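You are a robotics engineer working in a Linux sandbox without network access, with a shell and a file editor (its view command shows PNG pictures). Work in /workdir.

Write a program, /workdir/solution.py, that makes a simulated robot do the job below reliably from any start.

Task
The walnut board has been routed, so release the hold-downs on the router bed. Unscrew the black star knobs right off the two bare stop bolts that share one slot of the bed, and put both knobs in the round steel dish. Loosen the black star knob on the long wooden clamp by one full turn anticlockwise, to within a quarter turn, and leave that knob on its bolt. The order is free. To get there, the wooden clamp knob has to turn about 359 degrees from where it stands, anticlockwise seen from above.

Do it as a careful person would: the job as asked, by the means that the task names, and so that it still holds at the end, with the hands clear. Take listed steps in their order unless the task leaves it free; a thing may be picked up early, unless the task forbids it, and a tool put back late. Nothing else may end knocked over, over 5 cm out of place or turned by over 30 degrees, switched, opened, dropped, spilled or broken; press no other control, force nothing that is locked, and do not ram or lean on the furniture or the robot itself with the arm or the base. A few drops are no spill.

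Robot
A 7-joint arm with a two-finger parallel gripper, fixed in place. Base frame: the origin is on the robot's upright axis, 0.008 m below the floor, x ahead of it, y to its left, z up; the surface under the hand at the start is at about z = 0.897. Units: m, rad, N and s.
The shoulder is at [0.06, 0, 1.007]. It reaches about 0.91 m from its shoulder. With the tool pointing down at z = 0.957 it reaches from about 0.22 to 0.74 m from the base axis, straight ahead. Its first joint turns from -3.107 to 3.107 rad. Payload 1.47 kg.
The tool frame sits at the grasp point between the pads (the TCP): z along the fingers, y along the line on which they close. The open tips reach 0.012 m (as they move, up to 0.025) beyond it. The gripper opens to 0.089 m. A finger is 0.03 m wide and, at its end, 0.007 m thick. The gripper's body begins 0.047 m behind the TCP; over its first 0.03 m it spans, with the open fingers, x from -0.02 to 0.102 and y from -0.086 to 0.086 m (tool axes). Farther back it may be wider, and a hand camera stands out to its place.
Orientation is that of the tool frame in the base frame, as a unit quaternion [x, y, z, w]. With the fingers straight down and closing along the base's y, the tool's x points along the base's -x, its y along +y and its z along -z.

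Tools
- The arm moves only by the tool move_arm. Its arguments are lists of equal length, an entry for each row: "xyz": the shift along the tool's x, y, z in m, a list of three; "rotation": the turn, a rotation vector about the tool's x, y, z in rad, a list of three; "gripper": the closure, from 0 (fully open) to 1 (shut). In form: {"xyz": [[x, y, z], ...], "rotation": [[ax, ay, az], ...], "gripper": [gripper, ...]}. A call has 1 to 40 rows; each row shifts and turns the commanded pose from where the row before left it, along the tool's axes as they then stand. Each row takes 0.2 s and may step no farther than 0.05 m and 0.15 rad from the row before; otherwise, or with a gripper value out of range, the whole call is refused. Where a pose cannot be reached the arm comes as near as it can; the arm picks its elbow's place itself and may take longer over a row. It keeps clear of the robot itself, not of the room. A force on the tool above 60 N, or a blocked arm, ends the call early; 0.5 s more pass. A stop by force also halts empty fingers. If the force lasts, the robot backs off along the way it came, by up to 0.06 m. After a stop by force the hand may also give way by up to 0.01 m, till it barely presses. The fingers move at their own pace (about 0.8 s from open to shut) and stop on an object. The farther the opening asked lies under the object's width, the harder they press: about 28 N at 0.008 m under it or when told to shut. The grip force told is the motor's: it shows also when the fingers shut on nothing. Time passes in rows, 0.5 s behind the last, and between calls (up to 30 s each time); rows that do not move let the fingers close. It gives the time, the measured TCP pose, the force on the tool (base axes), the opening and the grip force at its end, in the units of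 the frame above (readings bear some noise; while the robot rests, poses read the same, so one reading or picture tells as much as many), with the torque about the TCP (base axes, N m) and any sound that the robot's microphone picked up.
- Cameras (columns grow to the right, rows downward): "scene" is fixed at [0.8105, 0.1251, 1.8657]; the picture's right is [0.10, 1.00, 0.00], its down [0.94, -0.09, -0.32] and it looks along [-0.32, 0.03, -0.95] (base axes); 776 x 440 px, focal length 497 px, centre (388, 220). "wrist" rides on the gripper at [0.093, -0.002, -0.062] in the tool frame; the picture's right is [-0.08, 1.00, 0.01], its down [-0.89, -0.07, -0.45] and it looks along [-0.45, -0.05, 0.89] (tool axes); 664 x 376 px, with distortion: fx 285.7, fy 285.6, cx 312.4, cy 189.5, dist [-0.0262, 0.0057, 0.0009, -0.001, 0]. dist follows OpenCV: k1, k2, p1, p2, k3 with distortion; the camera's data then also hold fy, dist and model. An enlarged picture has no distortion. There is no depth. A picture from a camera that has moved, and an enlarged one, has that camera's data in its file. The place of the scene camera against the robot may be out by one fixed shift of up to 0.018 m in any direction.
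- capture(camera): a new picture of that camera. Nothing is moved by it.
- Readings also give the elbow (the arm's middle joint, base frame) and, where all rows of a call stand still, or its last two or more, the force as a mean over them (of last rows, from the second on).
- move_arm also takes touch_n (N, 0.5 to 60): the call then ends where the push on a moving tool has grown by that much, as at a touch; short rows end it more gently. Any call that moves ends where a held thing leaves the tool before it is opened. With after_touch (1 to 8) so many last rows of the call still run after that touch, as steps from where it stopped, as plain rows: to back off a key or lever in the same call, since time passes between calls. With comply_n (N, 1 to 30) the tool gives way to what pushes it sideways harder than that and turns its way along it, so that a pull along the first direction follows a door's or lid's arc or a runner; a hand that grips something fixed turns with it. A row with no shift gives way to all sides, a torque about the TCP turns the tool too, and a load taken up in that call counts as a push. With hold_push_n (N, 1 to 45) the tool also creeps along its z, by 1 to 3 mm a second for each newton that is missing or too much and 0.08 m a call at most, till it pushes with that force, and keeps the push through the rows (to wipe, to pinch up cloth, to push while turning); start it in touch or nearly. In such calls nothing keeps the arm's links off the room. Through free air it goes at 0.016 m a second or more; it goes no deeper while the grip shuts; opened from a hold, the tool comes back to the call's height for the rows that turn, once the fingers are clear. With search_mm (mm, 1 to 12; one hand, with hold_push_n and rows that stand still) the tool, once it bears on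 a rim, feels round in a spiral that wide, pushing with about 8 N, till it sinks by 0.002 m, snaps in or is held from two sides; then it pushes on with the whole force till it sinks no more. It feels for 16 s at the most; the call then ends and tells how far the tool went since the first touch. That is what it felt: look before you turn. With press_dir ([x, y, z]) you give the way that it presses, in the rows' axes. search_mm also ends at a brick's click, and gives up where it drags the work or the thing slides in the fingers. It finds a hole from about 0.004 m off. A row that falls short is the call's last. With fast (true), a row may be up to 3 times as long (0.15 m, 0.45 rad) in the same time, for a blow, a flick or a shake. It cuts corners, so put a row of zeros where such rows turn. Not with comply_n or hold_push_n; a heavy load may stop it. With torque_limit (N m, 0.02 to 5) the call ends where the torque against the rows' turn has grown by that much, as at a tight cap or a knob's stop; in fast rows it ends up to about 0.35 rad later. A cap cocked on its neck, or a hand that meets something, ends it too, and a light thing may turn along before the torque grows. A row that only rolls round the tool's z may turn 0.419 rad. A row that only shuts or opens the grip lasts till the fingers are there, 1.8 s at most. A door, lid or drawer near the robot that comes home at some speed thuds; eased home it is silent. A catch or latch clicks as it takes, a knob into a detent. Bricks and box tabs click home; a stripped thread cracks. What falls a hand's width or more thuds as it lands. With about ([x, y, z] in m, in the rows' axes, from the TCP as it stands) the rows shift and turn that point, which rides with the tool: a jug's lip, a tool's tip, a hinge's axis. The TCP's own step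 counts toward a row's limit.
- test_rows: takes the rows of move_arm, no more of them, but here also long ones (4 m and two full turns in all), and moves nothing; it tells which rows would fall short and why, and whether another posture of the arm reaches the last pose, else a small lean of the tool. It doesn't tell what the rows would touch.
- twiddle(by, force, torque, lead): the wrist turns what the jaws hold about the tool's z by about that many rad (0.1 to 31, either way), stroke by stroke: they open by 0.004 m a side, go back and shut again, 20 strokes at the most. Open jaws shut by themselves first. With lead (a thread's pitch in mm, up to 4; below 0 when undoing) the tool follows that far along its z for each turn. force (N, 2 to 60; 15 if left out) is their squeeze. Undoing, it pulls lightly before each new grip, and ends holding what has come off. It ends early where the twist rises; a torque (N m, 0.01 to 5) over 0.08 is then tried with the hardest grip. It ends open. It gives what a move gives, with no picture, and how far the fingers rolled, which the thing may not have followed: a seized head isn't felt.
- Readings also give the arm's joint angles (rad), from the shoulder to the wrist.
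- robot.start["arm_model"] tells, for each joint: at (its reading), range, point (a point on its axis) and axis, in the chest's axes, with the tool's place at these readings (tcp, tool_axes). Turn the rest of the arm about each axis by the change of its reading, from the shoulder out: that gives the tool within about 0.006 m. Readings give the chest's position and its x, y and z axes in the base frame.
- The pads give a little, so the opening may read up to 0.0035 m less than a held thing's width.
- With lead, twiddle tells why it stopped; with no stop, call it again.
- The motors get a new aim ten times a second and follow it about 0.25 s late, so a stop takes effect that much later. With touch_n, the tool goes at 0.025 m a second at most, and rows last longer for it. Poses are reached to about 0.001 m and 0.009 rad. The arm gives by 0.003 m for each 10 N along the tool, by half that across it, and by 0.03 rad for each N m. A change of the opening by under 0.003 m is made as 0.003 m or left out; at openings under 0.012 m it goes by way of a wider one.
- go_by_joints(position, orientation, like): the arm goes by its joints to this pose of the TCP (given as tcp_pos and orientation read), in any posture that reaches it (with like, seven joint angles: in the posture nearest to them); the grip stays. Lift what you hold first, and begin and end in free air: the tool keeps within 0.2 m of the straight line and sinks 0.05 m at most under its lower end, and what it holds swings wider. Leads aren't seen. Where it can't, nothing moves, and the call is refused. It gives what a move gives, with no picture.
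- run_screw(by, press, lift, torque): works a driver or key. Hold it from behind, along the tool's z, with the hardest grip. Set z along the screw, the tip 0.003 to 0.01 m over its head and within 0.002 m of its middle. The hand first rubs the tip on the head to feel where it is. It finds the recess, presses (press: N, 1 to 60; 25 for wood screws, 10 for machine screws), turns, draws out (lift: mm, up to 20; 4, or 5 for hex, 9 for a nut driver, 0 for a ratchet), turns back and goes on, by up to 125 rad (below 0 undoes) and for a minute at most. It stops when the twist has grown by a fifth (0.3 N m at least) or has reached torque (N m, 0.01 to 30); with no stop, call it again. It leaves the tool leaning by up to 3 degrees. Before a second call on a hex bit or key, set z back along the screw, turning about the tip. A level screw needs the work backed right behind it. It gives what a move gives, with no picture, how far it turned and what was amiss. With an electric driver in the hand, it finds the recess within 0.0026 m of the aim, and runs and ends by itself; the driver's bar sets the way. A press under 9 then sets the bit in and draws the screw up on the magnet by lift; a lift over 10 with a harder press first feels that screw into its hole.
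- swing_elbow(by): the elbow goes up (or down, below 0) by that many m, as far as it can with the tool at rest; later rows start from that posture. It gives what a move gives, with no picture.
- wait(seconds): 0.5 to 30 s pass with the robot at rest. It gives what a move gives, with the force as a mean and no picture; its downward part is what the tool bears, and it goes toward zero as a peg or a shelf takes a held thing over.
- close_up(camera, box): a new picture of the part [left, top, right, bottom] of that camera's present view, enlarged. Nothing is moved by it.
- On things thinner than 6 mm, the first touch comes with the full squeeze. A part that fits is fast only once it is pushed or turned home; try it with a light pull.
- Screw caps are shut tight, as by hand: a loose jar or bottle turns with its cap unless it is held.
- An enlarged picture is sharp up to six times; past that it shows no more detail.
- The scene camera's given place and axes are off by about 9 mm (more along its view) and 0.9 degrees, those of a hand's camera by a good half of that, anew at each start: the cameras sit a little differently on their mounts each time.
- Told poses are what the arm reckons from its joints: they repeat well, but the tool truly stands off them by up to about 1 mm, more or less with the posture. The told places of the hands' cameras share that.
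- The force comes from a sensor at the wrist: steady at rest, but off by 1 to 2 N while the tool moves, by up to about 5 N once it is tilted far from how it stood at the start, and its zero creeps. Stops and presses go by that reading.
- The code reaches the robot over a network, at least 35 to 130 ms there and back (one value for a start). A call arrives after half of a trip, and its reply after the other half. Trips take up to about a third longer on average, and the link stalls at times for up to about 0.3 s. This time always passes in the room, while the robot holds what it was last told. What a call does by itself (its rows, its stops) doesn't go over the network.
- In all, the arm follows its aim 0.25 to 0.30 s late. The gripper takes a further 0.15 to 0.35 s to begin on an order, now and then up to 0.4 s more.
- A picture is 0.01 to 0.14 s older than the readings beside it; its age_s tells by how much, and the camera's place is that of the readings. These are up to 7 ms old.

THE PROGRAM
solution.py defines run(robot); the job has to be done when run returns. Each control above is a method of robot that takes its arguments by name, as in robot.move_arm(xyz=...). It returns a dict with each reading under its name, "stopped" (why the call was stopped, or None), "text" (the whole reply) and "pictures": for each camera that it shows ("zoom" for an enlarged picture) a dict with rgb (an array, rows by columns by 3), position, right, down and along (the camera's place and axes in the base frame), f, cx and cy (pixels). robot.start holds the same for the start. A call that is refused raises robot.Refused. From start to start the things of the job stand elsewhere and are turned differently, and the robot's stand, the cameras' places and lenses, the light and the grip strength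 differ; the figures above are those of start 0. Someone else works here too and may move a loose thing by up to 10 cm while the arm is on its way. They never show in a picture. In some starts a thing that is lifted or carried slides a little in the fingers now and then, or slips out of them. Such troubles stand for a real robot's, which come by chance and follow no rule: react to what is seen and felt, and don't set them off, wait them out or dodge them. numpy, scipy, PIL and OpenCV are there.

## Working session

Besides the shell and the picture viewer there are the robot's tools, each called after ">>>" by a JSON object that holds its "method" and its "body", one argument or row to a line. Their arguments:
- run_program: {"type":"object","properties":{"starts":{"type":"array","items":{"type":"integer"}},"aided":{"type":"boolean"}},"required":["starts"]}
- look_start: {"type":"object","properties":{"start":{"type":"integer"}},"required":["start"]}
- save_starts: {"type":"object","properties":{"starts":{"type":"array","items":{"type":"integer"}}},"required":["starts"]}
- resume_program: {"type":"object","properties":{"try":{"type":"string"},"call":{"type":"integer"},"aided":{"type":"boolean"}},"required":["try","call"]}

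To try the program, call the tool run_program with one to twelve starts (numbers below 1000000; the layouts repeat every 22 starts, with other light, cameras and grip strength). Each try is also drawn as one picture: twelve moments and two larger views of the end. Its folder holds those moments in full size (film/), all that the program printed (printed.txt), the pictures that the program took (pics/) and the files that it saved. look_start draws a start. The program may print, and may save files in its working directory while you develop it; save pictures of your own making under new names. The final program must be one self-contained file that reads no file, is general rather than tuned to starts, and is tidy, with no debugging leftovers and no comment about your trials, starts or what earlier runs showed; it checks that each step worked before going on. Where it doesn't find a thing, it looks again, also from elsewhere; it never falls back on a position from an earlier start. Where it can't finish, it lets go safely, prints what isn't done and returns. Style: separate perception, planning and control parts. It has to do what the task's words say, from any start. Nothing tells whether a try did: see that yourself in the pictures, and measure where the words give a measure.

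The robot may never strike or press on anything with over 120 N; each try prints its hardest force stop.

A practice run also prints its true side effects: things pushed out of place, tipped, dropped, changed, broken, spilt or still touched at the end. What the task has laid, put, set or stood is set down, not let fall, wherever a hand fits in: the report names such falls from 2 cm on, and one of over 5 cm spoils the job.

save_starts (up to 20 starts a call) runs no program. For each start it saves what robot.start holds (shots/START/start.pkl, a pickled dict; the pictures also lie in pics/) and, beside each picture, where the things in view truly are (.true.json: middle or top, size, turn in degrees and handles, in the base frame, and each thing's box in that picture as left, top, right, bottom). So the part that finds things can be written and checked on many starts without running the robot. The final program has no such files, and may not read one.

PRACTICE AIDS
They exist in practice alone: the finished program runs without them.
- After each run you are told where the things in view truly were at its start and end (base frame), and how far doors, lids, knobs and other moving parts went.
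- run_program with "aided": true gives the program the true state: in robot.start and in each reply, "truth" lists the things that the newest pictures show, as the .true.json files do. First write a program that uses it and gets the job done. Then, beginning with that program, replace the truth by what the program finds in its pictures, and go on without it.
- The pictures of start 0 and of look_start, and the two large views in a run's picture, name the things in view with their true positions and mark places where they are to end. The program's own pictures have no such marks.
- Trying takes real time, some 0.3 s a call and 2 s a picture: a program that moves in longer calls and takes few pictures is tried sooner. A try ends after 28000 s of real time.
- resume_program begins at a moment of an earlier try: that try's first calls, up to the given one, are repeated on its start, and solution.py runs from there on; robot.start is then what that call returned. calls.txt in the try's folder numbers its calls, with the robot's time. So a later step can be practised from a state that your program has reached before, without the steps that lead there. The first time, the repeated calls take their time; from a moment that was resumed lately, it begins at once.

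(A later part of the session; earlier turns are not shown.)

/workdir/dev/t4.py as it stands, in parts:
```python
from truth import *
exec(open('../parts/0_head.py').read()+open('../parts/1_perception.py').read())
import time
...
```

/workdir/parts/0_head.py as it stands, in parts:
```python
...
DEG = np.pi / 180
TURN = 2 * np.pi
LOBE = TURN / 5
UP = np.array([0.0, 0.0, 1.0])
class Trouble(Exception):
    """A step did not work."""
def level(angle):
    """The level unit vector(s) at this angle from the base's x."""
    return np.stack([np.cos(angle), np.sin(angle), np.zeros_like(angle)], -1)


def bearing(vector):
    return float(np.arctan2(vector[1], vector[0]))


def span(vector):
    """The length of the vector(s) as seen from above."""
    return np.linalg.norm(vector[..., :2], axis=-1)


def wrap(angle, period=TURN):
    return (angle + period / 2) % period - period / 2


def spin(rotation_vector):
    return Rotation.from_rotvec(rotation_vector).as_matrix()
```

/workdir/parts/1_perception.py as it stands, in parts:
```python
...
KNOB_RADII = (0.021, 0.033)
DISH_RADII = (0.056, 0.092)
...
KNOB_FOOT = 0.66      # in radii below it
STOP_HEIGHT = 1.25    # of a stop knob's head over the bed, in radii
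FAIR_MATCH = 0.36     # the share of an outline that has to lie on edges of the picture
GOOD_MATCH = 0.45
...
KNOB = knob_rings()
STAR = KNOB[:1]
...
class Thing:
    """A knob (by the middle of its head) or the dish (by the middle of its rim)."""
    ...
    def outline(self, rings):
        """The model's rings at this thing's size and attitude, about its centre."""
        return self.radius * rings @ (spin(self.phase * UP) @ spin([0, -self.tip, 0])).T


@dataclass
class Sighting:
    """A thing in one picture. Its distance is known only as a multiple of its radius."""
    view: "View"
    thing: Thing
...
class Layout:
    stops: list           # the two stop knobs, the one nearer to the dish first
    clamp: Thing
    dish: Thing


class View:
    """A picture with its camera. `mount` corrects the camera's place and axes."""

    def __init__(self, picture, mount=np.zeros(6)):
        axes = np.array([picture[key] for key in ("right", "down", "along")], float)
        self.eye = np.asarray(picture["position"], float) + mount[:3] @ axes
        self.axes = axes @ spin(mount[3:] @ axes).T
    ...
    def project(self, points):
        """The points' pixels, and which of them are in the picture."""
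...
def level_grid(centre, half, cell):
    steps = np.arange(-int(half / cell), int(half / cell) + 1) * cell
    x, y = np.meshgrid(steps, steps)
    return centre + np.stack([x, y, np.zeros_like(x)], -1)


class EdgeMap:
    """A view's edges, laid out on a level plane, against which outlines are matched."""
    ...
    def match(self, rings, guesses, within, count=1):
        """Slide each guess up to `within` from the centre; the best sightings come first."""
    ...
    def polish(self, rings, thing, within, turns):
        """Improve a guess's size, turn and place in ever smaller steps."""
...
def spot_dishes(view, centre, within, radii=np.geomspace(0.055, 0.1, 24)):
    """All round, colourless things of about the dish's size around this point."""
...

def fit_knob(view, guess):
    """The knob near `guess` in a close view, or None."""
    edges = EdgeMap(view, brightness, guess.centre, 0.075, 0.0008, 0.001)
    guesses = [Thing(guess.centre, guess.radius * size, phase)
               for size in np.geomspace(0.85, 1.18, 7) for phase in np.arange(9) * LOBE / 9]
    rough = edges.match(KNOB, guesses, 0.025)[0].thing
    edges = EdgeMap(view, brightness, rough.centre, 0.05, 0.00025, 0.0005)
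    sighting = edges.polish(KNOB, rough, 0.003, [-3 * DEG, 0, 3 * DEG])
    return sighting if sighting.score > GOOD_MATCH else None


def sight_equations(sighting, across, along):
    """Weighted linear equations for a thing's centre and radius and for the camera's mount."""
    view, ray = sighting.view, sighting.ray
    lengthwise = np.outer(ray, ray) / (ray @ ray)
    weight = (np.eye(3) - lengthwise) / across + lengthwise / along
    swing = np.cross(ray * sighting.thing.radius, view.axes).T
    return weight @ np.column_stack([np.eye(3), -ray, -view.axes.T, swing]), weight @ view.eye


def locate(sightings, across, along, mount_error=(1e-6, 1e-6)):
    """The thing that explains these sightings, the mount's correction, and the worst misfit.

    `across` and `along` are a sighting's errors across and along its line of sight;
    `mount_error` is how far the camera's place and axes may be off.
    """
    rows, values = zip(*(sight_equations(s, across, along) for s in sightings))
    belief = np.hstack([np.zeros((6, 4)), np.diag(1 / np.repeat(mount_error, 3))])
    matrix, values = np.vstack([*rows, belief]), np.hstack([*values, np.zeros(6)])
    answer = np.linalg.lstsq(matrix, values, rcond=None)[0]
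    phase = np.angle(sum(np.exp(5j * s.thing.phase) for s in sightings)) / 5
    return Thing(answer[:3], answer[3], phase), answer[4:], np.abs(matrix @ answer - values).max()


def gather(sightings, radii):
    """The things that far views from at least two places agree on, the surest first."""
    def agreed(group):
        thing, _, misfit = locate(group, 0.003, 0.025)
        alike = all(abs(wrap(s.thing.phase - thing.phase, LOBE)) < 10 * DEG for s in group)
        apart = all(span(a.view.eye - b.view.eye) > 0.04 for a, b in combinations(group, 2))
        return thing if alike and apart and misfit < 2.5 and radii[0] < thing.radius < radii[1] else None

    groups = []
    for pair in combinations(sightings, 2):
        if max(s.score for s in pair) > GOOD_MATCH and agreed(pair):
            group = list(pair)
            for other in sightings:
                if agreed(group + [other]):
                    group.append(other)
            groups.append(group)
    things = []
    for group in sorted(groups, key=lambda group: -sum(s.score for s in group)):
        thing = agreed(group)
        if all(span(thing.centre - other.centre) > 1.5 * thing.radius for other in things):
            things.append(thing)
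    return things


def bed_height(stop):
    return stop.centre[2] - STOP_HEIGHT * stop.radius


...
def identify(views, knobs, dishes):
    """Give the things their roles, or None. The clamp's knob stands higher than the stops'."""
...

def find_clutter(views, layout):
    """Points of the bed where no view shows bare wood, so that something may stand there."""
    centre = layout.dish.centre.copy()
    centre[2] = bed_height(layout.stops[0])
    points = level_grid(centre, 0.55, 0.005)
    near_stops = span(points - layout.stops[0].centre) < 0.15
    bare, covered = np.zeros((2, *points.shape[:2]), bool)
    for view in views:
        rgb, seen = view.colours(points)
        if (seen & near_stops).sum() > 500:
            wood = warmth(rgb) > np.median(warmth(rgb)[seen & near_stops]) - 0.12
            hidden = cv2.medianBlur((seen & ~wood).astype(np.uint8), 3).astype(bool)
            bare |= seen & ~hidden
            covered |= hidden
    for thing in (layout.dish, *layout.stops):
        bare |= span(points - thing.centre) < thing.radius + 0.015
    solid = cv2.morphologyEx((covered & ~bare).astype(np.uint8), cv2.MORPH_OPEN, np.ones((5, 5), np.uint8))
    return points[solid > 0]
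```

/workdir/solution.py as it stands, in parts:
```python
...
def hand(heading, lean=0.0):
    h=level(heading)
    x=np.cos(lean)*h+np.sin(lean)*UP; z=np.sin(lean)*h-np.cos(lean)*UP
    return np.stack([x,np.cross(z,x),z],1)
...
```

```bash
cd /workdir && python3 - <<'E'
s=open('parts/1_perception.py').read()
s=s[:s.index('\n\ndef find_clutter')]
s=s.replace('''FAIR_MATCH = 0.36 ''','''DISH_FLOOR = 0.31     # over the bed, as a share of the rim's height
DISH_ROOM = 0.88      # inside the wall, as a share of the rim's radius
RESTING_TIPS = np.array([0, 42, 90, 180]) * DEG    # the ways in which a loose knob can lie
FAIR_MATCH = 0.36 ''')
s=s.replace('''        return self.radius * rings @ (spin(self.phase * UP) @ spin([0, -self.tip, 0])).T
''','''        return self.radius * rings @ (spin(self.phase * UP) @ spin([0, -self.tip, 0])).T

    @property
    def period(self):
        """The turn after which a knob looks the same again."""
        return LOBE if abs(np.sin(self.tip)) < 0.2 else TURN
''')
old=s[s.index('def fit_knob'):s.index('def sight_equations')]
new='''def spot_loose_knobs(view, ground, within, radius):
    """All knobs of this radius that lie around a point of the ground, whichever way up."""
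    lying = [Thing(ground + KNOB_FOOT * radius * UP, radius * size, 0, tip)
             for size in (0.93, 1, 1.07) for tip in RESTING_TIPS]
    guesses = [replace(knob, phase=phase) for knob in lying for phase in np.arange(0, knob.period, 12 * DEG)]
    edges = EdgeMap(view, brightness, lying[0].centre, within + 0.05, 0.001, 0.0012)
    fine = [polish_knob(view, s.thing) for s in edges.match(KNOB, guesses, within, 4)]
    return sorted((s for s in fine if s), key=lambda s: -s.score)


def fit_knob(view, guess):
    """The knob near `guess` in a close view, or None."""
    edges = EdgeMap(view, brightness, guess.centre, 0.075, 0.0008, 0.001)
    guesses = [replace(guess, radius=guess.radius * size, phase=guess.phase + turn)
               for size in np.geomspace(0.85, 1.18, 7) for turn in np.arange(-4, 5) * LOBE / 9]
    return polish_knob(view, edges.match(KNOB, guesses, 0.025)[0].thing)


def polish_knob(view, rough):
    edges = EdgeMap(view, brightness, rough.centre, 0.05, 0.00025, 0.0005)
    sighting = edges.polish(KNOB, rough, 0.003, [-3 * DEG, 0, 3 * DEG])
    return sighting if sighting.score > GOOD_MATCH else None


'''
s=s.replace(old,new)
s=s.replace('''    phase = np.angle(sum(np.exp(5j * s.thing.phase) for s in sightings)) / 5
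    return Thing(answer[:3], answer[3], phase), answer[4:], np.abs(matrix @ answer - values).max()
''','''    first = sightings[0].thing
    phase = first.phase + np.mean([wrap(s.thing.phase - first.phase, first.period) for s in sightings])
    thing = replace(first, centre=answer[:3], radius=answer[3], phase=phase)
    return thing, answer[4:], np.abs(matrix @ answer - values).max()
''')
open('parts/1_perception.py','w').write(s)
E
cat > parts/2_planning.py <<'E'


# ======================================================================
# Planning
# ======================================================================

SHOULDER = np.array([0.06, 0.0, 1.007])
ARM_LENGTH = 0.628        # from shoulder to wrist, with some to spare
WRIST_BEHIND = 0.247      # from the TCP back to the wrist
WRIST_ASIDE = 0.076       # from the tool's axis to the wrist
WORK_RANGE = 0.85         # from the shoulder; what lies farther is no part of the job
ROLL_RANGE = 145 * DEG    # of the hand's heading, either way from straight outward
GRIP_DEPTH = 0.011        # from the TCP on to the middle of a gripped head
HOVER = 0.03              # over the gripping pose, where the fingers are clear of the knob
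THREAD_PITCH = 0.054      # in knob radii


@dataclass
class Pose:
    """A pose of the hand, its jaws closing along a level line."""
    position: np.ndarray
    heading: float        # the bearing of the camera's side, counted on past half a turn
    lean: float = 0.0     # how far that side is tilted up

    @property
    def axes(self):
        ahead, cos, sin = level(self.heading), np.cos(self.lean), np.sin(self.lean)
        x, z = cos * ahead + sin * UP, sin * ahead - cos * UP
        return np.column_stack([x, np.cross(z, x), z])

    def raised(self, height):
        return replace(self, position=self.position + height * UP)

    def at_height(self, height):
        return self.raised(height - self.position[2])

    def turned(self, pivot, angle):
        return Pose(pivot + spin(angle * UP) @ (self.position - pivot), self.heading + angle, self.lean)


@dataclass
class Sector:
    """The headings between which the hand can work on a knob."""
    first: float
    last: float
    lean: float


@dataclass
class Hold:
    """How a free knob sits in the hand."""
    radius: float
    foot: np.ndarray      # from the TCP to the ground under the knob's middle, in the tool's axes
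    lean: float           # with which it was gripped

    @classmethod
    def of(cls, knob, grip):
        foot = knob.centre + knob.outline(KNOB)[..., 2].min() * UP
        return cls(knob.radius, (foot - grip.position) @ grip.axes, grip.lean)

    def standing_on(self, spot, heading, tilt):
        pose = Pose(spot, heading, self.lean + tilt)
        return replace(pose, position=spot - pose.axes @ self.foot)


def outward(point):
    return bearing(point - SHOULDER)


def in_reach(pose):
    fingers = pose.axes[:, 2]
    wrist = pose.position - WRIST_BEHIND * fingers - SHOULDER
    along = wrist @ fingers
    return np.hypot(along, np.linalg.norm(wrist - along * fingers) - WRIST_ASIDE) < ARM_LENGTH


def pulled_in(pose):
    """The pose, drawn toward the robot as far as is needed to reach it."""
    while not in_reach(pose) and span(pose.position - SHOULDER) > 0.25:
        pose = replace(pose, position=pose.position - 0.005 * level(outward(pose.position)))
    return pose


def between(a, b, share):
    return Pose(a.position + share * (b.position - a.position),
                a.heading + share * (b.heading - a.heading), a.lean + share * (b.lean - a.lean))


def subdivide(poses, step, turn=0.14):
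    """The way from the first pose through the others, in steps no longer than these."""
    path = []
    for a, b in zip(poses, poses[1:]):
        count = 1 + int(max(np.linalg.norm(b.position - a.position) / step,
                            np.hypot(b.heading - a.heading, b.lean - a.lean) / turn))
        path += [between(a, b, (index + 1) / count) for index in range(count)]
    return path


def plan_swing(start, goal):
    """A way that keeps its distance from the robot."""
    angle = outward(goal.position) - outward(start.position)
    straight = goal.turned(SHOULDER, -angle)
    shares = np.linspace(0, 1, 2 + int(abs(angle) / (10 * DEG)))[1:]
    return [pulled_in(between(start, straight, share).turned(SHOULDER, share * angle)) for share in shares]


def plan_route(start, goal, height, crossing):
    """Up, across and down. Long ways lead over `crossing`, along the lanes that the job leaves free."""
    route = [start, goal]
    ends = np.array([start.position, goal.position])
    if span(ends[1] - ends[0]) > span(ends - crossing).max() + 0.02:
        route.insert(1, replace(between(start, goal, 0.5), position=crossing))
    return [pulled_in(pose.at_height(max(height, pose.position[2]))) for pose in route] + [goal]


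def plan_lookouts(dishes, knobs, ground, height):
    """High poses to look from: at what the scene camera hints at, then ever farther round."""
    hints = [np.mean(points, axis=0) for points in (dishes[:1], knobs[:2]) if points]
    bearings = [outward(hint) for hint in hints] or [0.0]
    onward = 1 if bearings[-1] >= bearings[0] else -1
    aims = [(outward(hint) + onward * side * DEG, span(hint - SHOULDER)) for hint in hints for side in (-8, 8)]
    aims += [(bearings[-1] + onward * side * DEG, 0.62) for side in (22, 36, 50, 14, 0, -15, -30, -45, -60)]
    aims += [(bearings[-1] + onward * side * DEG, 0.35) for side in range(-60, 61, 20)]
    for heading, distance in aims:
        radius = np.clip(distance - 0.15, 0.33, 0.43)
        lean = np.clip(30 * DEG + np.arctan2(distance - radius - 0.03, height + 0.11 - ground), 0, 48 * DEG)
        yield Pose(SHOULDER + radius * level(heading), heading, lean).at_height(height)


def plan_grip(knob, heading, lean):
    """The pose that has the knob midway between the pads, and the knob's width there."""
    _, closing, fingers = Pose(knob.centre, heading, lean).axes.T
    reach = knob.outline(STAR) @ closing
    position = knob.centre + (reach.max() + reach.min()) / 2 * closing - GRIP_DEPTH * fingers
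    return Pose(position, heading, lean), np.ptp(reach)


def hover(knob, heading, lean):
    return plan_grip(knob, heading, lean)[0].raised(HOVER)


def plan_sector(knob, free_side, width):
    """Upright with the camera on the free side; a far knob needs the hand leaning outward."""
    out = outward(knob.centre)
    middle = out + np.clip(wrap(free_side - out), width / 2 - ROLL_RANGE, ROLL_RANGE - width / 2)
    options = [Sector(middle - width / 2, middle + width / 2, 0.0)]
    options += [Sector(out - 38 * DEG, out + 38 * DEG, lean * DEG) for lean in range(3, 37, 3)]
    for sector in options:
        if all(in_reach(hover(knob, heading, sector.lean)) for heading in (sector.first, sector.last)):
            return sector
    raise Trouble("the knob is out of reach")


def plan_views(knob, sector):
    """Poses that show a knob from different sides, heights and slopes."""
    first, last, lean = sector.first + 10 * DEG, sector.last, sector.lean
    views = [(0.065, first, lean), (0.065, last, lean), (0, last, lean), (0, (first + last) / 2, lean),
             (0, first, max(lean, 22 * DEG))]
    return [pulled_in(hover(knob, heading, tilt).raised(height)) for height, heading, tilt in views]


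def plan_stroke(knob, sector, most):
    """An anticlockwise stroke that follows the thread, and the knob's width between the pads.

    One pad bears on one lobe and the other on two, so the knob cannot turn in the grip.
    """
    heading = sector.first + (knob.phase - TURN / 4 - sector.first) % (LOBE / 2)
    sweep = min(most, sector.last - heading)
    grip, width = plan_grip(knob, heading, sector.lean)
    angles = np.linspace(0, sweep, 2 + int(abs(sweep) / 0.135))
    return [grip.turned(knob.centre, a).raised(THREAD_PITCH * knob.radius * a / TURN) for a in angles], width


def plan_pick(knob, free_side, dish):
    """A grip on a loose knob that keeps the fingers off the dish's wall, and the knob's width."""
    out = outward(knob.centre)
    square = knob.phase + (TURN / 4 if knob.period == LOBE else 0)
    options = []
    for heading in out + wrap(square + np.arange(0, TURN, knob.period / 2) - out):
        for lean in np.arange(0, 25, 8) * DEG:
            grip, width = plan_grip(knob, heading, lean)
            if abs(heading - out) < ROLL_RANGE and in_reach(grip.raised(HOVER)):
                room = np.abs(span(knob.centre + finger_backs(heading, knob.radius) - dish.centre) - dish.radius)
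                options.append((merit(room.min() - 0.01, heading - free_side, lean), grip, width))
    if not options:
        raise Trouble("the knob lies out of reach")
    return max(options, key=lambda option: option[0])[1:]


def plan_set_down(hold, dish, floor, others, free_side):
    """The pose that stands the held knob in the dish. The first knob leaves room for a second."""
    inside, radius = DISH_ROOM * dish.radius, hold.radius
    spots = level_grid(floor, inside - radius, 0.001).reshape(-1, 3)
    options = []
    for heading in outward(floor) + np.arange(-ROLL_RANGE, ROLL_RANGE, 10 * DEG):
        fingers = spots[:, None] + finger_backs(heading, radius)
        gaps = [inside - span(spots - floor) - radius, inside - span(fingers - floor).max(1)]
        for other in [knob.centre for knob in others] or [floor - (radius + 0.002) * level(heading)]:
            gaps += [span(spots - other) - 2 * radius, span(fingers - other).min(1) - radius]
        room = np.min(gaps, axis=0)
        for tilt in np.arange(0, 25, 8) * DEG:
            pose = hold.standing_on(spots[room.argmax()], heading, tilt)
            if in_reach(pose.raised(0.045)):
                options.append((merit(room.max(), heading - free_side, tilt), pose))
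    if not options:
        raise Trouble("the dish is out of reach")
    return max(options, key=lambda option: option[0])[1]


def finger_backs(heading, radius):
    """Points on the backs of the fingers as they let go of a knob, from the knob's middle."""
    return np.array([ahead * level(heading) + side * (radius + 0.011) * level(heading + TURN / 4)
                     for ahead in (-0.015, 0, 0.015) for side in (-1, 1)])


def merit(room, off_free_side, tilt):
    """Enough room comes first, then an upright hand, then the camera on the free side."""
    return min(room, 0.003) - 0.01 * tilt - 0.002 * abs(wrap(off_free_side))
E
cat > parts/3_control.py <<'E'


# ======================================================================
# Control
# ======================================================================

FULL_OPENING = 0.089
ROWS_PER_CALL = 40


def tool_frame(reading):
    return np.array(reading["tcp_pos"], float), Rotation.from_quat(reading["orientation"]).as_matrix()


class Arm:
    """The arm with its gripper and hand camera."""

    def __init__(self, robot):
        self.robot = robot
        self.reading = robot.start
        self.mount = np.zeros(6)
        self.opening = FULL_OPENING
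        self.take_bearings()

    def take_bearings(self):
        """Go on from where the hand is. Rows are steps, so the commanded frame is kept track of."""
        self.position, self.axes = tool_frame(self.reading)
        roughly = outward(self.position) - self.reading["joint angles"][6]
        heading = roughly + wrap(bearing(self.axes[:, 1]) + TURN / 4 - roughly)
        self.pose = Pose(self.position, heading, np.arcsin(self.axes[2, 0]))

    @property
    def height(self):
        return self.reading["tcp_pos"][2]

    @property
    def gripping(self):
        return self.reading["width"] > self.opening + 0.003 and self.reading["finger_force"] > 5

    def row_to(self, pose):
        shift = np.round((pose.position - self.position) @ self.axes, 4)
        turn = np.round(Rotation.from_matrix(self.axes.T @ pose.axes).as_rotvec(), 4)
        self.position, self.axes, self.pose = self.position + self.axes @ shift, self.axes @ spin(turn), pose
        return shift.tolist(), turn.tolist()

    def follow(self, poses, step=0.03, **limits):
        """Go through these poses and come to rest. False if the arm stopped or fell short."""
        path = subdivide([self.pose, *poses], step) + [poses[-1]]
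        for first in range(0, len(path), ROWS_PER_CALL):
            shifts, turns = zip(*[self.row_to(pose) for pose in path[first:first + ROWS_PER_CALL]])
            closure = [float(1 - self.opening / FULL_OPENING)] * len(shifts)
            self.reading = self.robot.move_arm(xyz=list(shifts), rotation=list(turns), gripper=closure, **limits)
            position, axes = tool_frame(self.reading)
            offset, twist = position - self.position, Rotation.from_matrix(self.axes.T @ axes).as_rotvec()
            if self.reading["stopped"] or np.linalg.norm(offset) > 0.009 or np.linalg.norm(twist) > 4 * DEG:
                self.take_bearings()
                return False
        if not self.gripping:
            self.position, self.axes = self.position + offset / 4, self.axes @ spin(twist / 4)
        return True

    def move(self, *poses, **options):
        if not self.follow(poses, **options):
            raise Trouble(f"a move failed ({self.reading['stopped'] or 'it fell short'})")

    def feel_down(self, depth, force):
        """Sink until the hand or its load bears on something. False if it met nothing."""
        return not self.follow([self.pose.raised(-depth)], step=0.003, touch_n=force)

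    def open_to(self, opening):
        self.opening = min(opening, FULL_OPENING)
        self.follow([self.pose])

    def grip(self, pose, width):
        """Come down round a knob of this width and close on it."""
        self.opening = width + 0.018
        self.move(pose.raised(HOVER))
        self.move(pose, step=0.005, touch_n=8)
        self.open_to(width - 0.012)
        if not self.gripping or abs(self.reading["width"] - width) > 0.005:
            raise Trouble("the fingers did not close on the knob")

    def view(self):
        return View(self.robot.capture(camera="wrist")["pictures"]["wrist"], self.mount)

    def close_view(self, point):
        """An enlarged picture of the knob at this point."""
        position, axes = tool_frame(self.robot.start)
        camera = View(self.robot.start["pictures"]["wrist"], self.mount)
        as_at_start = position + axes @ self.axes.T @ (point - self.position)
        half = min(0.055 * camera.focal[0] / np.linalg.norm(as_at_start - camera.eye), camera.size[1] / 2 - 1)
        pixel = np.clip(camera.project(as_at_start)[0], half, camera.size - 1 - half)
        box = [int(edge) for edge in (*(pixel - half), *(pixel + half))]
        return View(self.robot.close_up(camera="wrist", box=box)["pictures"]["zoom"], self.mount)


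class Job:
    """The steps of the job, and what is known about the bed so far."""

    def __init__(self, robot):
        self.robot = robot
        self.arm = Arm(robot)
        self.layout = None
        self.calibrated = False
        self.stowed = []      # the knobs last seen in the dish

    # ---- getting about

    @property
    def bed(self):
        return bed_height(self.layout.stops[0])

    @property
    def dish_floor(self):
        rim = self.layout.dish.centre
        return rim - (1 - DISH_FLOOR) * (rim[2] - self.bed) * UP

    @property
    def clamp_side(self):
        """The bearing across the slot toward the clamp. Nothing tall stands between the hold-downs."""
        near, far = (stop.centre for stop in self.layout.stops)
        slot = bearing(far - near)
        return slot + np.sign(wrap(bearing(self.layout.clamp.centre - near) - slot)) * TURN / 4

    def stop_side(self, point):
        return bearing(self.layout.stops[0].centre + 0.05 * level(self.clamp_side) - point)

    def travel(self, goal, height=None):
        height = height or self.layout.clamp.centre[2] + 0.07
        self.arm.move(*plan_route(self.arm.pose, goal, height, self.layout.stops[0].centre))

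    def look_down(self, point, height, aside=0.0):
        """A wide view from this height over a point."""
        out = outward(point)
        heading = out + np.clip(wrap(self.stop_side(point) + aside - out), -ROLL_RANGE, ROLL_RANGE)
        self.travel(pulled_in(Pose(point + height * UP, heading)))
        return self.arm.view()

    def let_go(self):
        """Set down whatever is held, open the fingers and lift the hand clear."""
        arm = self.arm
        if arm.gripping:
            arm.feel_down(max(arm.height - self.bed - 0.02, 0.005), 4)
        arm.open_to(max(arm.reading["width"] + 0.008, arm.opening))
        arm.follow([pulled_in(arm.pose.raised(HOVER)), pulled_in(arm.pose.raised(0.1))])
        arm.open_to(FULL_OPENING)

    # ---- finding things

    def survey(self):
        """Find the three knobs and the dish from high above the bed."""
        arm = self.arm
        ground = np.append(SHOULDER[:2], arm.height - 0.24)
        scene = View(self.robot.start["pictures"]["scene"])
        hints = [[s.thing.centre for s in spot(scene, ground, WORK_RANGE) if s.score > GOOD_MATCH]
                 for spot in (spot_dishes, spot_knobs)]
        high = pulled_in(arm.pose.raised(0.08))
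        arm.move(high, replace(high, heading=outward(high.position)))
        views, knobs, dishes = [], [], []
        for lookout in plan_lookouts(*hints, ground[2], high.position[2]):
            if not arm.follow(plan_swing(arm.pose, lookout)):
                continue
            views.append(arm.view())
            below = np.append(lookout.position[:2], ground[2])
            for found, spot in ((knobs, spot_knobs), (dishes, spot_dishes)):
                found += [s for s in spot(views[-1], below, 0.45) if span(s.thing.centre - SHOULDER) < WORK_RANGE]
            self.layout = identify(views, gather(knobs, KNOB_RADII), gather(dishes, DISH_RADII))
            if self.layout:
                return
        raise Trouble("the three knobs and the dish were not all found")

    def measure(self, knob, sector):
        """Place a knob exactly, from close views. The first knob also calibrates the hand camera."""
        arm = self.arm
        arm.opening = FULL_OPENING
        self.travel(plan_views(knob, sector)[0])
        sightings, guess = [], knob
        for index in range(len(plan_views(knob, sector))):
            arm.move(plan_views(guess, sector)[index])
            sighting = fit_knob(arm.close_view(guess.centre), guess)
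            if sighting:
                sightings.append(sighting)
                guess = locate(sightings, 0.0004, 0.0012)[0] if len(sightings) > 1 else sighting.thing
        if len(sightings) < (2 if self.calibrated else 4):
            raise Trouble("the knob was not seen from close by")
        exact, mount, misfit = locate(sightings, 0.0004, 0.0012, (1e-6, 1e-6) if self.calibrated else (0.005, 0.008))
        if misfit > 6:
            raise Trouble("the close views of the knob disagree")
        if not self.calibrated:
            self.calibrated, arm.mount = True, mount
            self.layout = self.layout.corrected(exact.centre - knob.centre, exact.radius)
        return exact

    def inspect_dish(self):
        """Find the dish anew, since it may have been moved, and see which knobs are in it."""
        dish, sightings = self.layout.dish, []
        for height, aside in ((0.17, -35), (0.1, 10), (0.22, 35), (0.1, -20), (0.22, -60), (0.1, 30)):
            view = self.look_down(dish.centre, height, aside * DEG)
            found = spot_dishes(view, dish.centre, 0.16, dish.radius * np.geomspace(0.88, 1.13, 11))
            if found:
                sightings.append(found[0])
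                dish = found[0].thing
            if found and len(sightings) > 1:
                exact, _, misfit = locate(sightings[-2:], 0.001, 0.002)
                if misfit < 2.5 and DISH_RADII[0] < exact.radius < DISH_RADII[1]:
                    break
        else:
            raise Trouble("the dish was not found")
        self.layout.dish = exact
        radius = self.layout.clamp.radius
        self.stowed = distinct([s.thing for s in spot_loose_knobs(view, self.dish_floor, exact.radius - 0.015, radius)])

    def dish_is_in_place(self):
        dish = self.layout.dish
        found = spot_dishes(self.arm.view(), dish.centre, 0.13, [dish.radius])
        return bool(found) and span(found[0].thing.centre - dish.centre) < 0.006

    def find_stray(self, lost_at, on_bolts):
        """Search for a knob that is neither in the dish nor one of those still on their bolts."""
        layout = self.layout
        places = [lost_at, layout.dish.centre, *(stop.centre for stop in layout.stops)]
        for height, aside in ((0.17, 0), (0.24, -70)):
            for place in places:
                ground = np.append(place[:2], self.bed)
                view = self.look_down(ground, height, aside * DEG)
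                for sighting in spot_loose_knobs(view, ground, 0.22, layout.clamp.radius):
                    knob = sighting.thing
                    if all(span(knob.centre - other.centre) > other.radius for other in (layout.dish, *on_bolts)):
                        return knob
        raise Trouble("a knob that left the hand was not found again")

    # ---- turning knobs

    def stroke(self, knob, sector, most):
        """Grip the knob and turn it anticlockwise. Returns it as it should now stand, still gripped."""
        arm = self.arm
        (grip, *path), width = plan_stroke(knob, sector, most)
        arm.grip(grip, width)
        arm.follow(path, torque_limit=1.5)
        turn = arm.pose.heading - grip.heading
        rise = THREAD_PITCH * knob.radius * turn / TURN
        return replace(knob, centre=knob.centre + rise * UP, phase=knob.phase + turn)

    def release_and_check(self, expected, sector):
        """Let go of a knob and see how it stands. It may have lagged behind the hand."""
        arm = self.arm
        arm.open_to(2 * expected.radius + 0.015)
        arm.move(arm.pose.raised(HOVER))
        sighting = fit_knob(arm.close_view(expected.centre), expected)
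        if sighting and span(sighting.thing.centre - expected.centre) < 0.004:
            seen = replace(expected, phase=sighting.thing.phase)
        else:
            seen = self.measure(expected, sector)
        lag = (expected.phase - seen.phase + 7 * DEG) % LOBE - 7 * DEG
        return replace(seen, phase=expected.phase - lag)

    def comes_off(self):
        """Try the gripped knob with a light pull."""
        arm = self.arm
        seated, height = arm.pose, arm.height
        arm.follow([seated.raised(0.004)], step=0.002)
        if arm.height - height > 0.0022 and arm.reading["wrist_force"][2] > -4:
            return True
        arm.follow([seated])
        return False

    def unscrew(self, knob, sector):
        """Turn a stop knob until it is off its thread, and lift it from the bolt."""
        arm = self.arm
        for _ in range(45):
            knob = self.stroke(knob, sector, 2 * LOBE)
            seated = arm.pose
            if self.comes_off():
                arm.move(seated.raised(HOVER), step=0.005, touch_n=10)
                return Hold.of(knob, seated)
            knob = self.release_and_check(knob, sector)
        raise Trouble("the knob does not come off its bolt")

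    def loosen_clamp(self):
        """Turn the clamp's knob by one full turn, as measured on the knob itself."""
        sector = plan_sector(self.layout.clamp, self.clamp_side, 98 * DEG)
        knob = self.measure(self.layout.clamp, sector)
        sector = plan_sector(knob, self.clamp_side, 98 * DEG)
        goal = knob.phase + TURN
        for _ in range(16):
            knob = self.release_and_check(self.stroke(knob, sector, min(60 * DEG, goal - knob.phase)), sector)
            if knob.phase > goal - 8 * DEG:
                return
        raise Trouble(f"it is still {(goal - knob.phase) / DEG:.0f} degrees short")

    # ---- carrying knobs

    def take(self, rough):
        """Get a knob into the hand, from its bolt or from wherever it lies."""
        arm = self.arm
        knob = self.measure(rough, plan_sector(rough, self.clamp_side, 150 * DEG))
        if knob.tip == 0 and knob.centre[2] > self.bed + knob.radius and not self.layout.in_dish(knob):
            return self.unscrew(knob, plan_sector(knob, self.clamp_side, 150 * DEG))
        grip, width = plan_pick(knob, self.stop_side(knob.centre), self.layout.dish)
        self.travel(grip.raised(HOVER))
        arm.grip(grip, width)
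        arm.move(grip.raised(HOVER))
        return Hold.of(knob, grip)

    def set_down(self, hold):
        """Carry the held knob to the dish, just clear of the rim, and stand it on the floor."""
        arm = self.arm
        for _ in range(4):
            dish, floor = self.layout.dish, self.dish_floor
            goal = plan_set_down(hold, dish, floor, self.stowed, self.stop_side(floor))
            depth = dish.centre[2] - floor[2] + 0.012
            above = goal.raised(depth)
            self.travel(above, above.position[2])
            if not arm.gripping:
                raise Trouble("the knob slipped out")
            if self.dish_is_in_place():
                touched = arm.feel_down(depth + 0.007, 3)
                if touched and arm.height < goal.position[2] + 0.012:
                    arm.open_to(arm.reading["width"] + 0.008)
                    arm.move(above)
                    return
                arm.move(above)
            self.inspect_dish()
        raise Trouble("the knob found no footing in the dish")

    def clear_stops(self):
        """Bring the knobs of both stop bolts into the dish, fetching again any that go astray."""
        self.measure(self.layout.stops[0], plan_sector(self.layout.stops[0], self.clamp_side, 150 * DEG))
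        self.inspect_dish()
        for done, knob in enumerate(self.layout.stops):
            for _ in range(5):
                try:
                    self.set_down(self.take(knob))
                except Trouble as trouble:
                    print(f"Trying again: {trouble}.")
                    self.let_go()
                lost_at = self.arm.position
                self.arm.opening = FULL_OPENING
                self.inspect_dish()
                if len(self.stowed) > done:
                    break
                knob = self.find_stray(lost_at, [self.layout.clamp, *self.layout.stops[done + 1:]])
            else:
                raise Trouble("a knob did not end up in the dish")


def run(robot):
    job = Job(robot)
    steps = {"the stop knobs are not both in the dish": job.clear_stops,
             "the clamp knob is not loosened by one turn": job.loosen_clamp}
    for undone, step in steps.items():
        try:
            if not job.layout:
                job.survey()
            step()
        except (Trouble, robot.Refused) as trouble:
            print(f"Not done: {undone}: {trouble}.")
        job.let_go()
E
python3 - <<'E'
s=open('/workdir/parts/1_perception.py').read()
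s=s.replace('''    clamp: Thing
    dish: Thing
''','''    clamp: Thing
    dish: Thing

    def corrected(self, shift, knob_radius):
        knobs = [replace(k, centre=k.centre + shift, radius=knob_radius) for k in (*self.stops, self.clamp)]
        return Layout(knobs[:2], knobs[2], replace(self.dish, centre=self.dish.centre + shift))

    def in_dish(self, knob):
        return span(knob.centre - self.dish.centre) < self.dish.radius
''')
s=s.replace('''    things = []
    for group in sorted(groups, key=lambda group: -sum(s.score for s in group)):
        thing = agreed(group)
        if all(span(thing.centre - other.centre) > 1.5 * thing.radius for other in things):
            things.append(thing)
    return things
''','''    groups.sort(key=lambda group: -sum(s.score for s in group))
    return distinct(agreed(group) for group in groups)


def distinct(things):
    """The things, without those that stand where an earlier one does."""
    kept = []
    for thing in things:
        if all(span(thing.centre - other.centre) > 1.2 * thing.radius for other in kept):
            kept.append(thing)
    return kept
''')
open('/workdir/parts/1_perception.py','w').write(s)
E
cat > dev/log.py <<'E'


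# ---------------- development logging ----------------
def _f(x):
    if isinstance(x, Thing): return f"[{x.centre[0]:.4f} {x.centre[1]:.4f} {x.centre[2]:.4f} R{x.radius*1e3:.1f} ph{x.phase/DEG:.0f}" + (f" tip{x.tip/DEG:.0f}]" if x.tip else "]")
    if isinstance(x, Sighting): return f"{x.score:.2f}{_f(x.thing)}"
    if isinstance(x, Sector): return f"S({x.first/DEG:.0f},{x.last/DEG:.0f},{x.lean/DEG:.0f})"
    if isinstance(x, Layout): return _f(x.stops + [x.clamp, x.dish])
    if isinstance(x, (list, tuple)): return ' '.join(map(_f, x))
    if isinstance(x, np.ndarray): return str(np.round(x, 4).tolist())
    if isinstance(x, (float, np.floating)): return f"{x:.3f}"
    if isinstance(x, Hold): return 'hold'
    return str(x)
_L = []; _A = []
def _log(*a): _L.append(f"{_A[-1].reading['time_s']:.0f} " + ' '.join(map(_f, a)))
def _wrap(owner, name, extra=lambda *a, **k: ''):
    get, put = (owner.get, owner.__setitem__) if isinstance(owner, dict) else (lambda n: getattr(owner, n, None), lambda n, v: setattr(owner, n, v))
    f = get(name)
    if f is None: return
    def g(*a, **k):
        try: r = f(*a, **k)
        except Trouble as t:
            _log(name, 'TROUBLE', t); raise
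        _log(name, r, extra(*a, **k)); return r
    put(name, g)
_init = Arm.__init__
def _i(s, robot): _A.append(s); _init(s, robot)
Arm.__init__ = _i
def _st(s, *a, **k):
    r = s.reading
    return f"p{r['tcp_pos']} e{np.round((r['tcp_pos']-s.pose.position)*1e3,1).tolist()} h{s.pose.heading/DEG:.0f} l{s.pose.lean/DEG:.0f} F{r['wrist_force']} T{r['torque'][2]} w{r['width']}/{s.opening:.4f} ff{r['finger_force']} j{r['joint angles']} {k or ''} {r['stopped'] or ''} " + ' '.join(l for l in r['text'].split('\n') if 'sound' in l or 'hear' in l)
_wrap(Arm, 'follow', _st)
for _n in ('fit_knob', 'spot_dishes', 'spot_knobs', 'spot_loose_knobs', 'plan_sector', 'gather'): _wrap(globals(), _n)
_wrap(Job, 'survey', lambda s: s.layout)
_wrap(Job, 'measure', lambda s, *a, **k: s.arm.mount)
_wrap(Job, 'inspect_dish', lambda s, *a: [s.layout.dish, 'stowed', s.stowed])
for _n in ('calibrate', 'dish_is_in_place', 'find_stray', 'stroke', 'release_and_check', 'comes_off', 'unscrew', 'loosen_clamp', 'take', 'set_down', 'let_go', 'pick_up'): _wrap(Job, _n)
_run = run
def run(robot):
    try: _run(robot)
    finally: open('log.txt', 'w').write('\n'.join(_L))
E
cat > build.sh <<'E'
#!/bin/bash
cd /workdir; cat parts/0_head.py parts/1_perception.py parts/2_planning.py parts/3_control.py "$@" > solution.py; python3 -c "import solution" && wc -l solution.py
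E
chmod +x build.sh; ./build.sh dev/log.py
```

```text
994 solution.py
```

>>> {"method": "run_program", "body": {
  "starts": [48,47]
}}

```text
start 48: the program ran to its end; ended at 597 s after 283 calls; force stops 0; side effects: parts dish was pushed out of place; picture: runs/007_start48/film.png
truly, at the start (base frame, m): front stop bolt middle [0.547, 0.179, 0.814], slid to -0.4188 (shut -0.426, open 0.891); knob dish middle [0.61, -0.02, 0.826], turned -166.0 degrees; rear stop bolt middle [0.644, 0.263, 0.814], slid to -0.577 (shut -0.713, open 0.604); wooden clamp knob middle [0.475, 0.492, 0.865], turned to -129.2 degrees (shut -180.0, open 1800.0); front stop knob middle [0.547, 0.18, 0.832], turned -49.0 degrees; lid middle [0.763, -0.205, 1.026], turned -128.0 degrees; mineral spirits middle [0.763, -0.205, 0.92], turned -128.0 degrees; rear stop knob middle [0.645, 0.263, 0.832], turned -49.0 degrees; brush cup middle [0.822, 0.128, 0.854], turned -132.0 degrees; seat slat middle [0.836, 0.018, 0.812], turned 25.0 degrees; seat slat middle [0.891, -0.043, 0.823], turned 42.0 degrees; seat slat middle [0.887, -0.043, 0.812], turned 39.0 degrees; spiral bit middle [0.884, -0.163, 0.813], turned -93.0 degrees
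truly, at the end (base frame, m): front stop bolt middle [0.548, 0.179, 0.814], slid to -0.4187 (shut -0.426, open 0.891); knob dish middle [0.542, 0.004, 0.826], turned -178.0 degrees; rear stop bolt middle [0.644, 0.263, 0.814], slid to -0.5772 (shut -0.713, open 0.604); wooden clamp knob middle [0.475, 0.492, 0.865], turned to -129.2 degrees (shut -180.0, open 1800.0); step selector dial middle [0.4, 0.491, 0.853], turned to 0.0 degrees (shut -35.0, open 35.0); wooden clamp arm middle [0.495, 0.506, 0.823], turned to 0.0 degrees (shut 0.0, open 80.0); emergency stop button middle [0.417, 0.531, 0.861], slid to 0.0 (shut 0.0, open 0.004); jog wheel middle [0.348, 0.459, 0.852], turned to 0.0 degrees (shut 0.0, open 360.0); axis selector dial middle [0.377, 0.512, 0.853], turned to -15.0 degrees (shut -45.0, open 45.0); jog pendant middle [0.383, 0.496, 0.825], turned -44.0 degrees; brass setting block middle [0.338, 0.567, 0.816], turned -49.0 degrees; primary mouse button middle [0.235, 0.336, 0.827], slid to -0.0 (shut 0.0, open 0.001); scroll wheel middle [0.225, 0.329, 0.827], turned to 0.0 degrees (shut 0.0, open 360.0); secondary mouse button middle [0.216, 0.323, 0.827], slid to -0.0 (shut 0.0, open 0.001); computer mouse middle [0.211, 0.35, 0.823], turned -56.0 degrees; glue bottle middle [0.618, 0.709, 0.888], turned 95.0 degrees
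truly, parts that move: front stop bolt slides from -426 (shut) to 891 (open) mm: -418.8 at the start, -420.3 to -418.6 on the way, -418.7 at the end; rear stop bolt slides from -713 (shut) to 604 (open) mm: -577 at the start, -577.6 to -576.6 on the way, -577.2 at the end; wooden clamp knob turns from -180 (shut) to 1800 (open) degrees: -129.2 at the start, -129.2 to -129.2 on the way, -129.2 at the end; primary mouse button slides from 0 (shut) to 1 (open) mm: -0 at the start, -0 to -0 on the way, -0 at the end; jog wheel turns from 0 (shut) to 360 (open) degrees: 0 at the start, 0 to 0 on the way, 0 at the end; secondary mouse button slides from 0 (shut) to 1 (open) mm: -0 at the start, -0 to -0 on the way, -0 at the end; step selector dial turns from -35 (shut) to 35 (open) degrees: 0 at the start, 0 to 0 on the way, 0 at the end; axis selector dial turns from -45 (shut) to 45 (open) degrees: -15 at the start, -15 to -15 on the way, -15 at the end
Not done: the stop knobs are not both in the dish: a knob that left the hand was not found again.
Not done: the clamp knob is not loosened by one turn: a move failed (it fell short).

start 47: the program ran to its end; ended at 770 s after 430 calls; force stops 0; side effects: none; picture: runs/007_start47/film.png
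truly, at the start (base frame, m): front stop bolt middle [0.597, 0.215, 0.93], slid to -0.484 (shut -0.493, open 1.029); knob dish middle [0.722, 0.026, 0.946], turned 26.0 degrees; rear stop bolt middle [0.706, 0.317, 0.93], slid to -0.6669 (shut -0.824, open 0.698); wooden clamp knob middle [0.503, 0.575, 0.989], turned to -126.5 degrees (shut -180.0, open 1800.0); secondary mouse button middle [0.21, 0.397, 0.945], slid to -0.0 (shut 0.0, open 0.002); scroll wheel middle [0.214, 0.41, 0.945], turned to 0.0 degrees (shut 0.0, open 360.0); primary mouse button middle [0.217, 0.423, 0.945], slid to -0.0 (shut 0.0, open 0.002); computer mouse middle [0.186, 0.417, 0.94], turned -14.0 degrees; jog wheel middle [0.356, 0.532, 0.974], turned to 0.0 degrees (shut 0.0, open 360.0); axis selector dial middle [0.389, 0.595, 0.974], turned to -15.0 degrees (shut -45.0, open 45.0); step selector dial middle [0.415, 0.571, 0.974], turned to 0.0 degrees (shut -35.0, open 35.0); jog pendant middle [0.396, 0.576, 0.942], turned -42.0 degrees; emergency stop button middle [0.434, 0.618, 0.983], slid to 0.0 (shut 0.0, open 0.005); brass setting block middle [0.341, 0.656, 0.932], turned -47.0 degrees
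truly, at the end (base frame, m): front stop bolt middle [0.598, 0.216, 0.93], slid to -0.4839 (shut -0.493, open 1.029); knob dish middle [0.722, 0.026, 0.946], turned 26.0 degrees; rear stop bolt middle [0.706, 0.317, 0.93], slid to -0.6668 (shut -0.824, open 0.698); wooden clamp knob middle [0.502, 0.574, 0.99], turned to 233.1 degrees (shut -180.0, open 1800.0); emergency stop button middle [0.434, 0.618, 0.983], slid to 0.0 (shut 0.0, open 0.005); step selector dial middle [0.415, 0.571, 0.974], turned to 0.0 degrees (shut -35.0, open 35.0); wooden clamp bolt middle [0.502, 0.574, 0.947], slid to -0.0005 (shut -0.185, open 1.337); axis selector dial middle [0.389, 0.595, 0.974], turned to -15.0 degrees (shut -45.0, open 45.0); wooden clamp arm middle [0.524, 0.591, 0.942], turned to 0.0 degrees (shut 0.0, open 80.0); jog wheel middle [0.356, 0.532, 0.974], turned to 0.0 degrees (shut 0.0, open 360.0); jog pendant middle [0.396, 0.576, 0.942], turned -42.0 degrees; brass setting block middle [0.341, 0.656, 0.932], turned -47.0 degrees; primary mouse button middle [0.217, 0.423, 0.945], slid to -0.0 (shut 0.0, open 0.002); secondary mouse button middle [0.21, 0.397, 0.945], slid to -0.0 (shut 0.0, open 0.002); computer mouse middle [0.186, 0.417, 0.94], turned -14.0 degrees
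truly, parts that move: front stop bolt slides from -493 (shut) to 1029 (open) mm: -484 at the start, -485.5 to -483.3 on the way, -483.9 at the end; rear stop bolt slides from -824 (shut) to 698 (open) mm: -666.9 at the start, -668.1 to -666.2 on the way, -666.8 at the end; wooden clamp knob turns from -180 (shut) to 1800 (open) degrees: -126.5 at the start, -126.5 to 233.1 on the way, 233.1 at the end; secondary mouse button slides from 0 (shut) to 2 (open) mm: -0 at the start, -0 to -0 on the way, -0 at the end; scroll wheel turns from 0 (shut) to 360 (open) degrees: 0 at the start, 0 to 0 on the way, 0 at the end; primary mouse button slides from 0 (shut) to 2 (open) mm: -0 at the start, -0 to -0 on the way, -0 at the end; jog wheel turns from 0 (shut) to 360 (open) degrees: 0 at the start, 0 to 0 on the way, 0 at the end; axis selector dial turns from -45 (shut) to 45 (open) degrees: -15 at the start, -15 to -15 on the way, -15 at the end
Not done: the stop knobs are not both in the dish: a knob that left the hand was not found again.
```

```bash
cd /workdir && ls runs/007_start48; f=$(find runs/007_start48 -name log.txt); grep -v ' follow True' $f | cut -c1-330 | grep -v -e ' stroke ' -e 'comes_off False' -e 'release_and' | head -90
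```

```text
calls.txt
film
film.png
log.txt
pics
printed.txt
solution.py
0 spot_dishes 0.43[0.6588 -0.1888 0.7985 R57.4 ph0] 
0 spot_knobs 0.66[0.5775 0.1740 0.7985 R24.8 ph63] 0.57[0.6795 0.2640 0.7985 R24.8 ph36] 0.49[0.5070 0.5115 0.7985 R24.8 ph54] 
14 spot_knobs 0.63[0.5509 0.1932 0.7985 R26.6 ph63] 0.53[0.6559 0.2847 0.7985 R28.6 ph36] 
14 spot_dishes 0.60[0.6189 -0.0280 0.7985 R79.7 ph0] 
14 gather  
14 gather  
18 spot_knobs 0.69[0.5513 0.1804 0.7985 R26.6 ph63] 0.55[0.6563 0.2734 0.7985 R28.6 ph36] 0.42[0.4763 0.5554 0.7985 R26.6 ph63] 
18 spot_dishes 0.64[0.6218 -0.0411 0.7985 R79.9 ph0] 
18 gather [0.5438 0.1837 0.8373 R24.2 ph63] [0.6414 0.2689 0.8326 R26.3 ph36] 
18 gather [0.6056 -0.0161 0.8407 R72.0 ph0] 
22 spot_knobs 0.57[0.5556 0.1706 0.7985 R26.6 ph63] 0.53[0.6606 0.2621 0.7985 R28.6 ph36] 0.48[0.4881 0.5351 0.7985 R26.6 ph54] 
22 spot_dishes 0.62[0.6281 -0.0524 0.7985 R80.3 ph0] 
22 gather [0.5428 0.1831 0.8369 R24.2 ph63] [0.6385 0.2668 0.8367 R26.0 ph36] [0.4709 0.4942 0.8739 R21.9 ph58] 
22 gather [0.6046 -0.0159 0.8421 R71.9 ph0] 
22 survey None [0.5428 0.1831 0.8369 R24.2 ph63] [0.6385 0.2668 0.8367 R26.0 ph36] [0.4709 0.4942 0.8739 R21.9 ph58] [0.6046 -0.0159 0.8421 R71.9 ph0]
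22 plan_sector S(16,166,0) 
28 fit_knob 0.72[0.5414 0.1810 0.8369 R24.4 ph61] 
34 fit_knob 0.75[0.5508 0.1716 0.8369 R24.3 ph61] 
35 fit_knob 0.71[0.5430 0.1744 0.8457 R22.4 ph61] 
38 fit_knob 0.68[0.5422 0.1799 0.8446 R22.7 ph61] 
42 fit_knob 0.75[0.5452 0.1824 0.8439 R22.9 ph61] 
42 measure [0.5476 0.1781 0.8373 R24.3 ph61] [0.0055, -0.0021, -0.0029, 0.0051, 0.0, -0.0012]
46 spot_dishes 0.63[0.6103 -0.0210 0.8424 R72.2 ph0] 
49 spot_dishes 0.63[0.6103 -0.0222 0.8424 R71.9 ph0] 
49 spot_loose_knobs  
49 inspect_dish None [0.6103 -0.0216 0.8425 R72.1 ph0] stowed 
49 plan_sector S(15,165,0) 
56 fit_knob 0.71[0.5473 0.1781 0.8373 R24.4 ph61] 
61 fit_knob 0.76[0.5473 0.1780 0.8373 R24.2 ph61] 
63 fit_knob 0.72[0.5471 0.1785 0.8373 R24.3 ph61] 
66 fit_knob 0.69[0.5477 0.1787 0.8371 R24.4 ph61] 
70 fit_knob 0.75[0.5472 0.1782 0.8369 R24.4 ph61] 
70 measure [0.5474 0.1782 0.8370 R24.4 ph61] [0.0055, -0.0021, -0.0029, 0.0051, 0.0, -0.0012]
70 plan_sector S(15,165,0) 
84 fit_knob 0.74[0.5467 0.1785 0.8375 R24.3 ph183] 
104 fit_knob 0.76[0.5467 0.1777 0.8380 R24.3 ph327] 
123 fit_knob 0.75[0.5475 0.1787 0.8385 R24.3 ph471] 
142 fit_knob 0.74[0.5475 0.1787 0.8391 R24.3 ph615] 
161 fit_knob 0.74[0.5474 0.1782 0.8396 R24.2 ph758] 
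179 fit_knob 0.73[0.5475 0.1782 0.8401 R24.2 ph902] 
198 fit_knob 0.73[0.5480 0.1782 0.8406 R24.3 ph1045] 
217 fit_knob 0.71[0.5480 0.1782 0.8412 R24.3 ph1189] 
236 fit_knob 0.72[0.5477 0.1782 0.8417 R24.2 ph1332] 
254 fit_knob 0.72[0.5475 0.1779 0.8422 R24.3 ph1476] 
269 comes_off True 
271 unscrew hold 
271 take hold 
274 spot_dishes 0.51[0.5411 0.0004 0.8425 R72.1 ph0] 
274 dish_is_in_place False 
277 spot_dishes 0.72[0.5411 0.0032 0.8425 R71.9 ph0] 
279 spot_dishes 0.60[0.5411 0.0024 0.8425 R71.9 ph0] 
279 spot_loose_knobs  
279 inspect_dish None [0.5411 0.0030 0.8429 R71.7 ph0] stowed 
284 spot_dishes 0.62[0.5411 0.0018 0.8429 R72.1 ph0] 
284 dish_is_in_place True 
287 follow False p[0.5369, 0.0317, 0.8538] e[0.0, 0.0, 0.0] h95 l0 F[0.1, -0.3, 0.5] T-0.01 w0.0475/0.0341 ff21.0 j[2.026, -0.534, -1.871, 2.135, -0.646, 0.944, -1.136] {'step': 0.003, 'touch_n': 3} stopped in row 12: the force on the tool changed by as much as was asked; the commanded pose now lies on the row's line, as far alo
290 set_down None 
292 spot_dishes 0.70[0.5411 0.0030 0.8429 R72.1 ph0] 
295 spot_dishes 0.71[0.5411 0.0026 0.8429 R72.2 ph0] 
295 spot_loose_knobs 0.72[0.5389 0.0238 0.8343 R24.5 ph6 tip180] 
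295 inspect_dish None [0.5411 0.0031 0.8435 R71.9 ph0] stowed [0.5389 0.0238 0.8343 R24.5 ph6 tip180]
295 plan_sector S(19,169,0) 
302 fit_knob 0.74[0.6439 0.2623 0.8370 R24.4 ph33] 
307 fit_knob 0.75[0.6436 0.2629 0.8370 R24.3 ph33] 
309 fit_knob 0.74[0.6444 0.2628 0.8368 R24.3 ph34] 
312 fit_knob 0.68[0.6439 0.2627 0.8371 R24.4 ph34] 
315 fit_knob 0.77[0.6439 0.2622 0.8371 R24.4 ph33] 
315 measure [0.6439 0.2626 0.8370 R24.4 ph33] [0.0055, -0.0021, -0.0029, 0.0051, 0.0, -0.0012]
315 plan_sector S(19,169,0) 
331 fit_knob 0.74[0.6440 0.2628 0.8375 R24.3 ph150] 
350 fit_knob 0.72[0.6440 0.2631 0.8380 R24.2 ph294] 
369 fit_knob 0.72[0.6440 0.2628 0.8385 R24.3 ph438] 
387 fit_knob 0.73[0.6437 0.2625 0.8391 R24.2 ph582] 
406 fit_knob 0.71[0.6440 0.2628 0.8396 R24.3 ph725] 
424 fit_knob 0.71[0.6439 0.2625 0.8401 R24.3 ph869] 
443 fit_knob 0.72[0.6440 0.2631 0.8406 R24.2 ph1012] 
461 fit_knob 0.73[0.6442 0.2628 0.8412 R24.3 ph1155] 
480 fit_knob 0.73[0.6434 0.2628 0.8417 R24.2 ph1299] 
500 fit_knob 0.74[0.6437 0.2628 0.8422 R24.2 ph1443] 
514 comes_off True 
516 unscrew hold 
516 take hold 
520 spot_dishes 0.39[0.5411 0.0031 0.8435 R71.6 ph0] 
520 dish_is_in_place True 
524 follow False p[0.5453, -0.0283, 0.8451] e[0.0, 0.0, 0.0] h95 l0 F[0.0, -0.1, 0.7] T0.0 w0.0472/0.0340 ff21.4 j[1.876, -0.74, -1.789, 2.087, -0.852, 1.052, -1.136] {'step': 0.003, 'touch_n': 3} stopped in row 15: the force on the tool changed by as much as was asked; the commanded pose now lies on the row's line, as far along
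527 set_down None 
530 spot_dishes 0.70[0.5411 0.0031 0.8435 R71.7 ph0] 
533 spot_dishes 0.71[0.5411 0.0031 0.8435 R71.9 ph0] 
533 spot_loose_knobs  
533 inspect_dish None [0.5411 0.0032 0.8437 R71.7 ph0] stowed 
```

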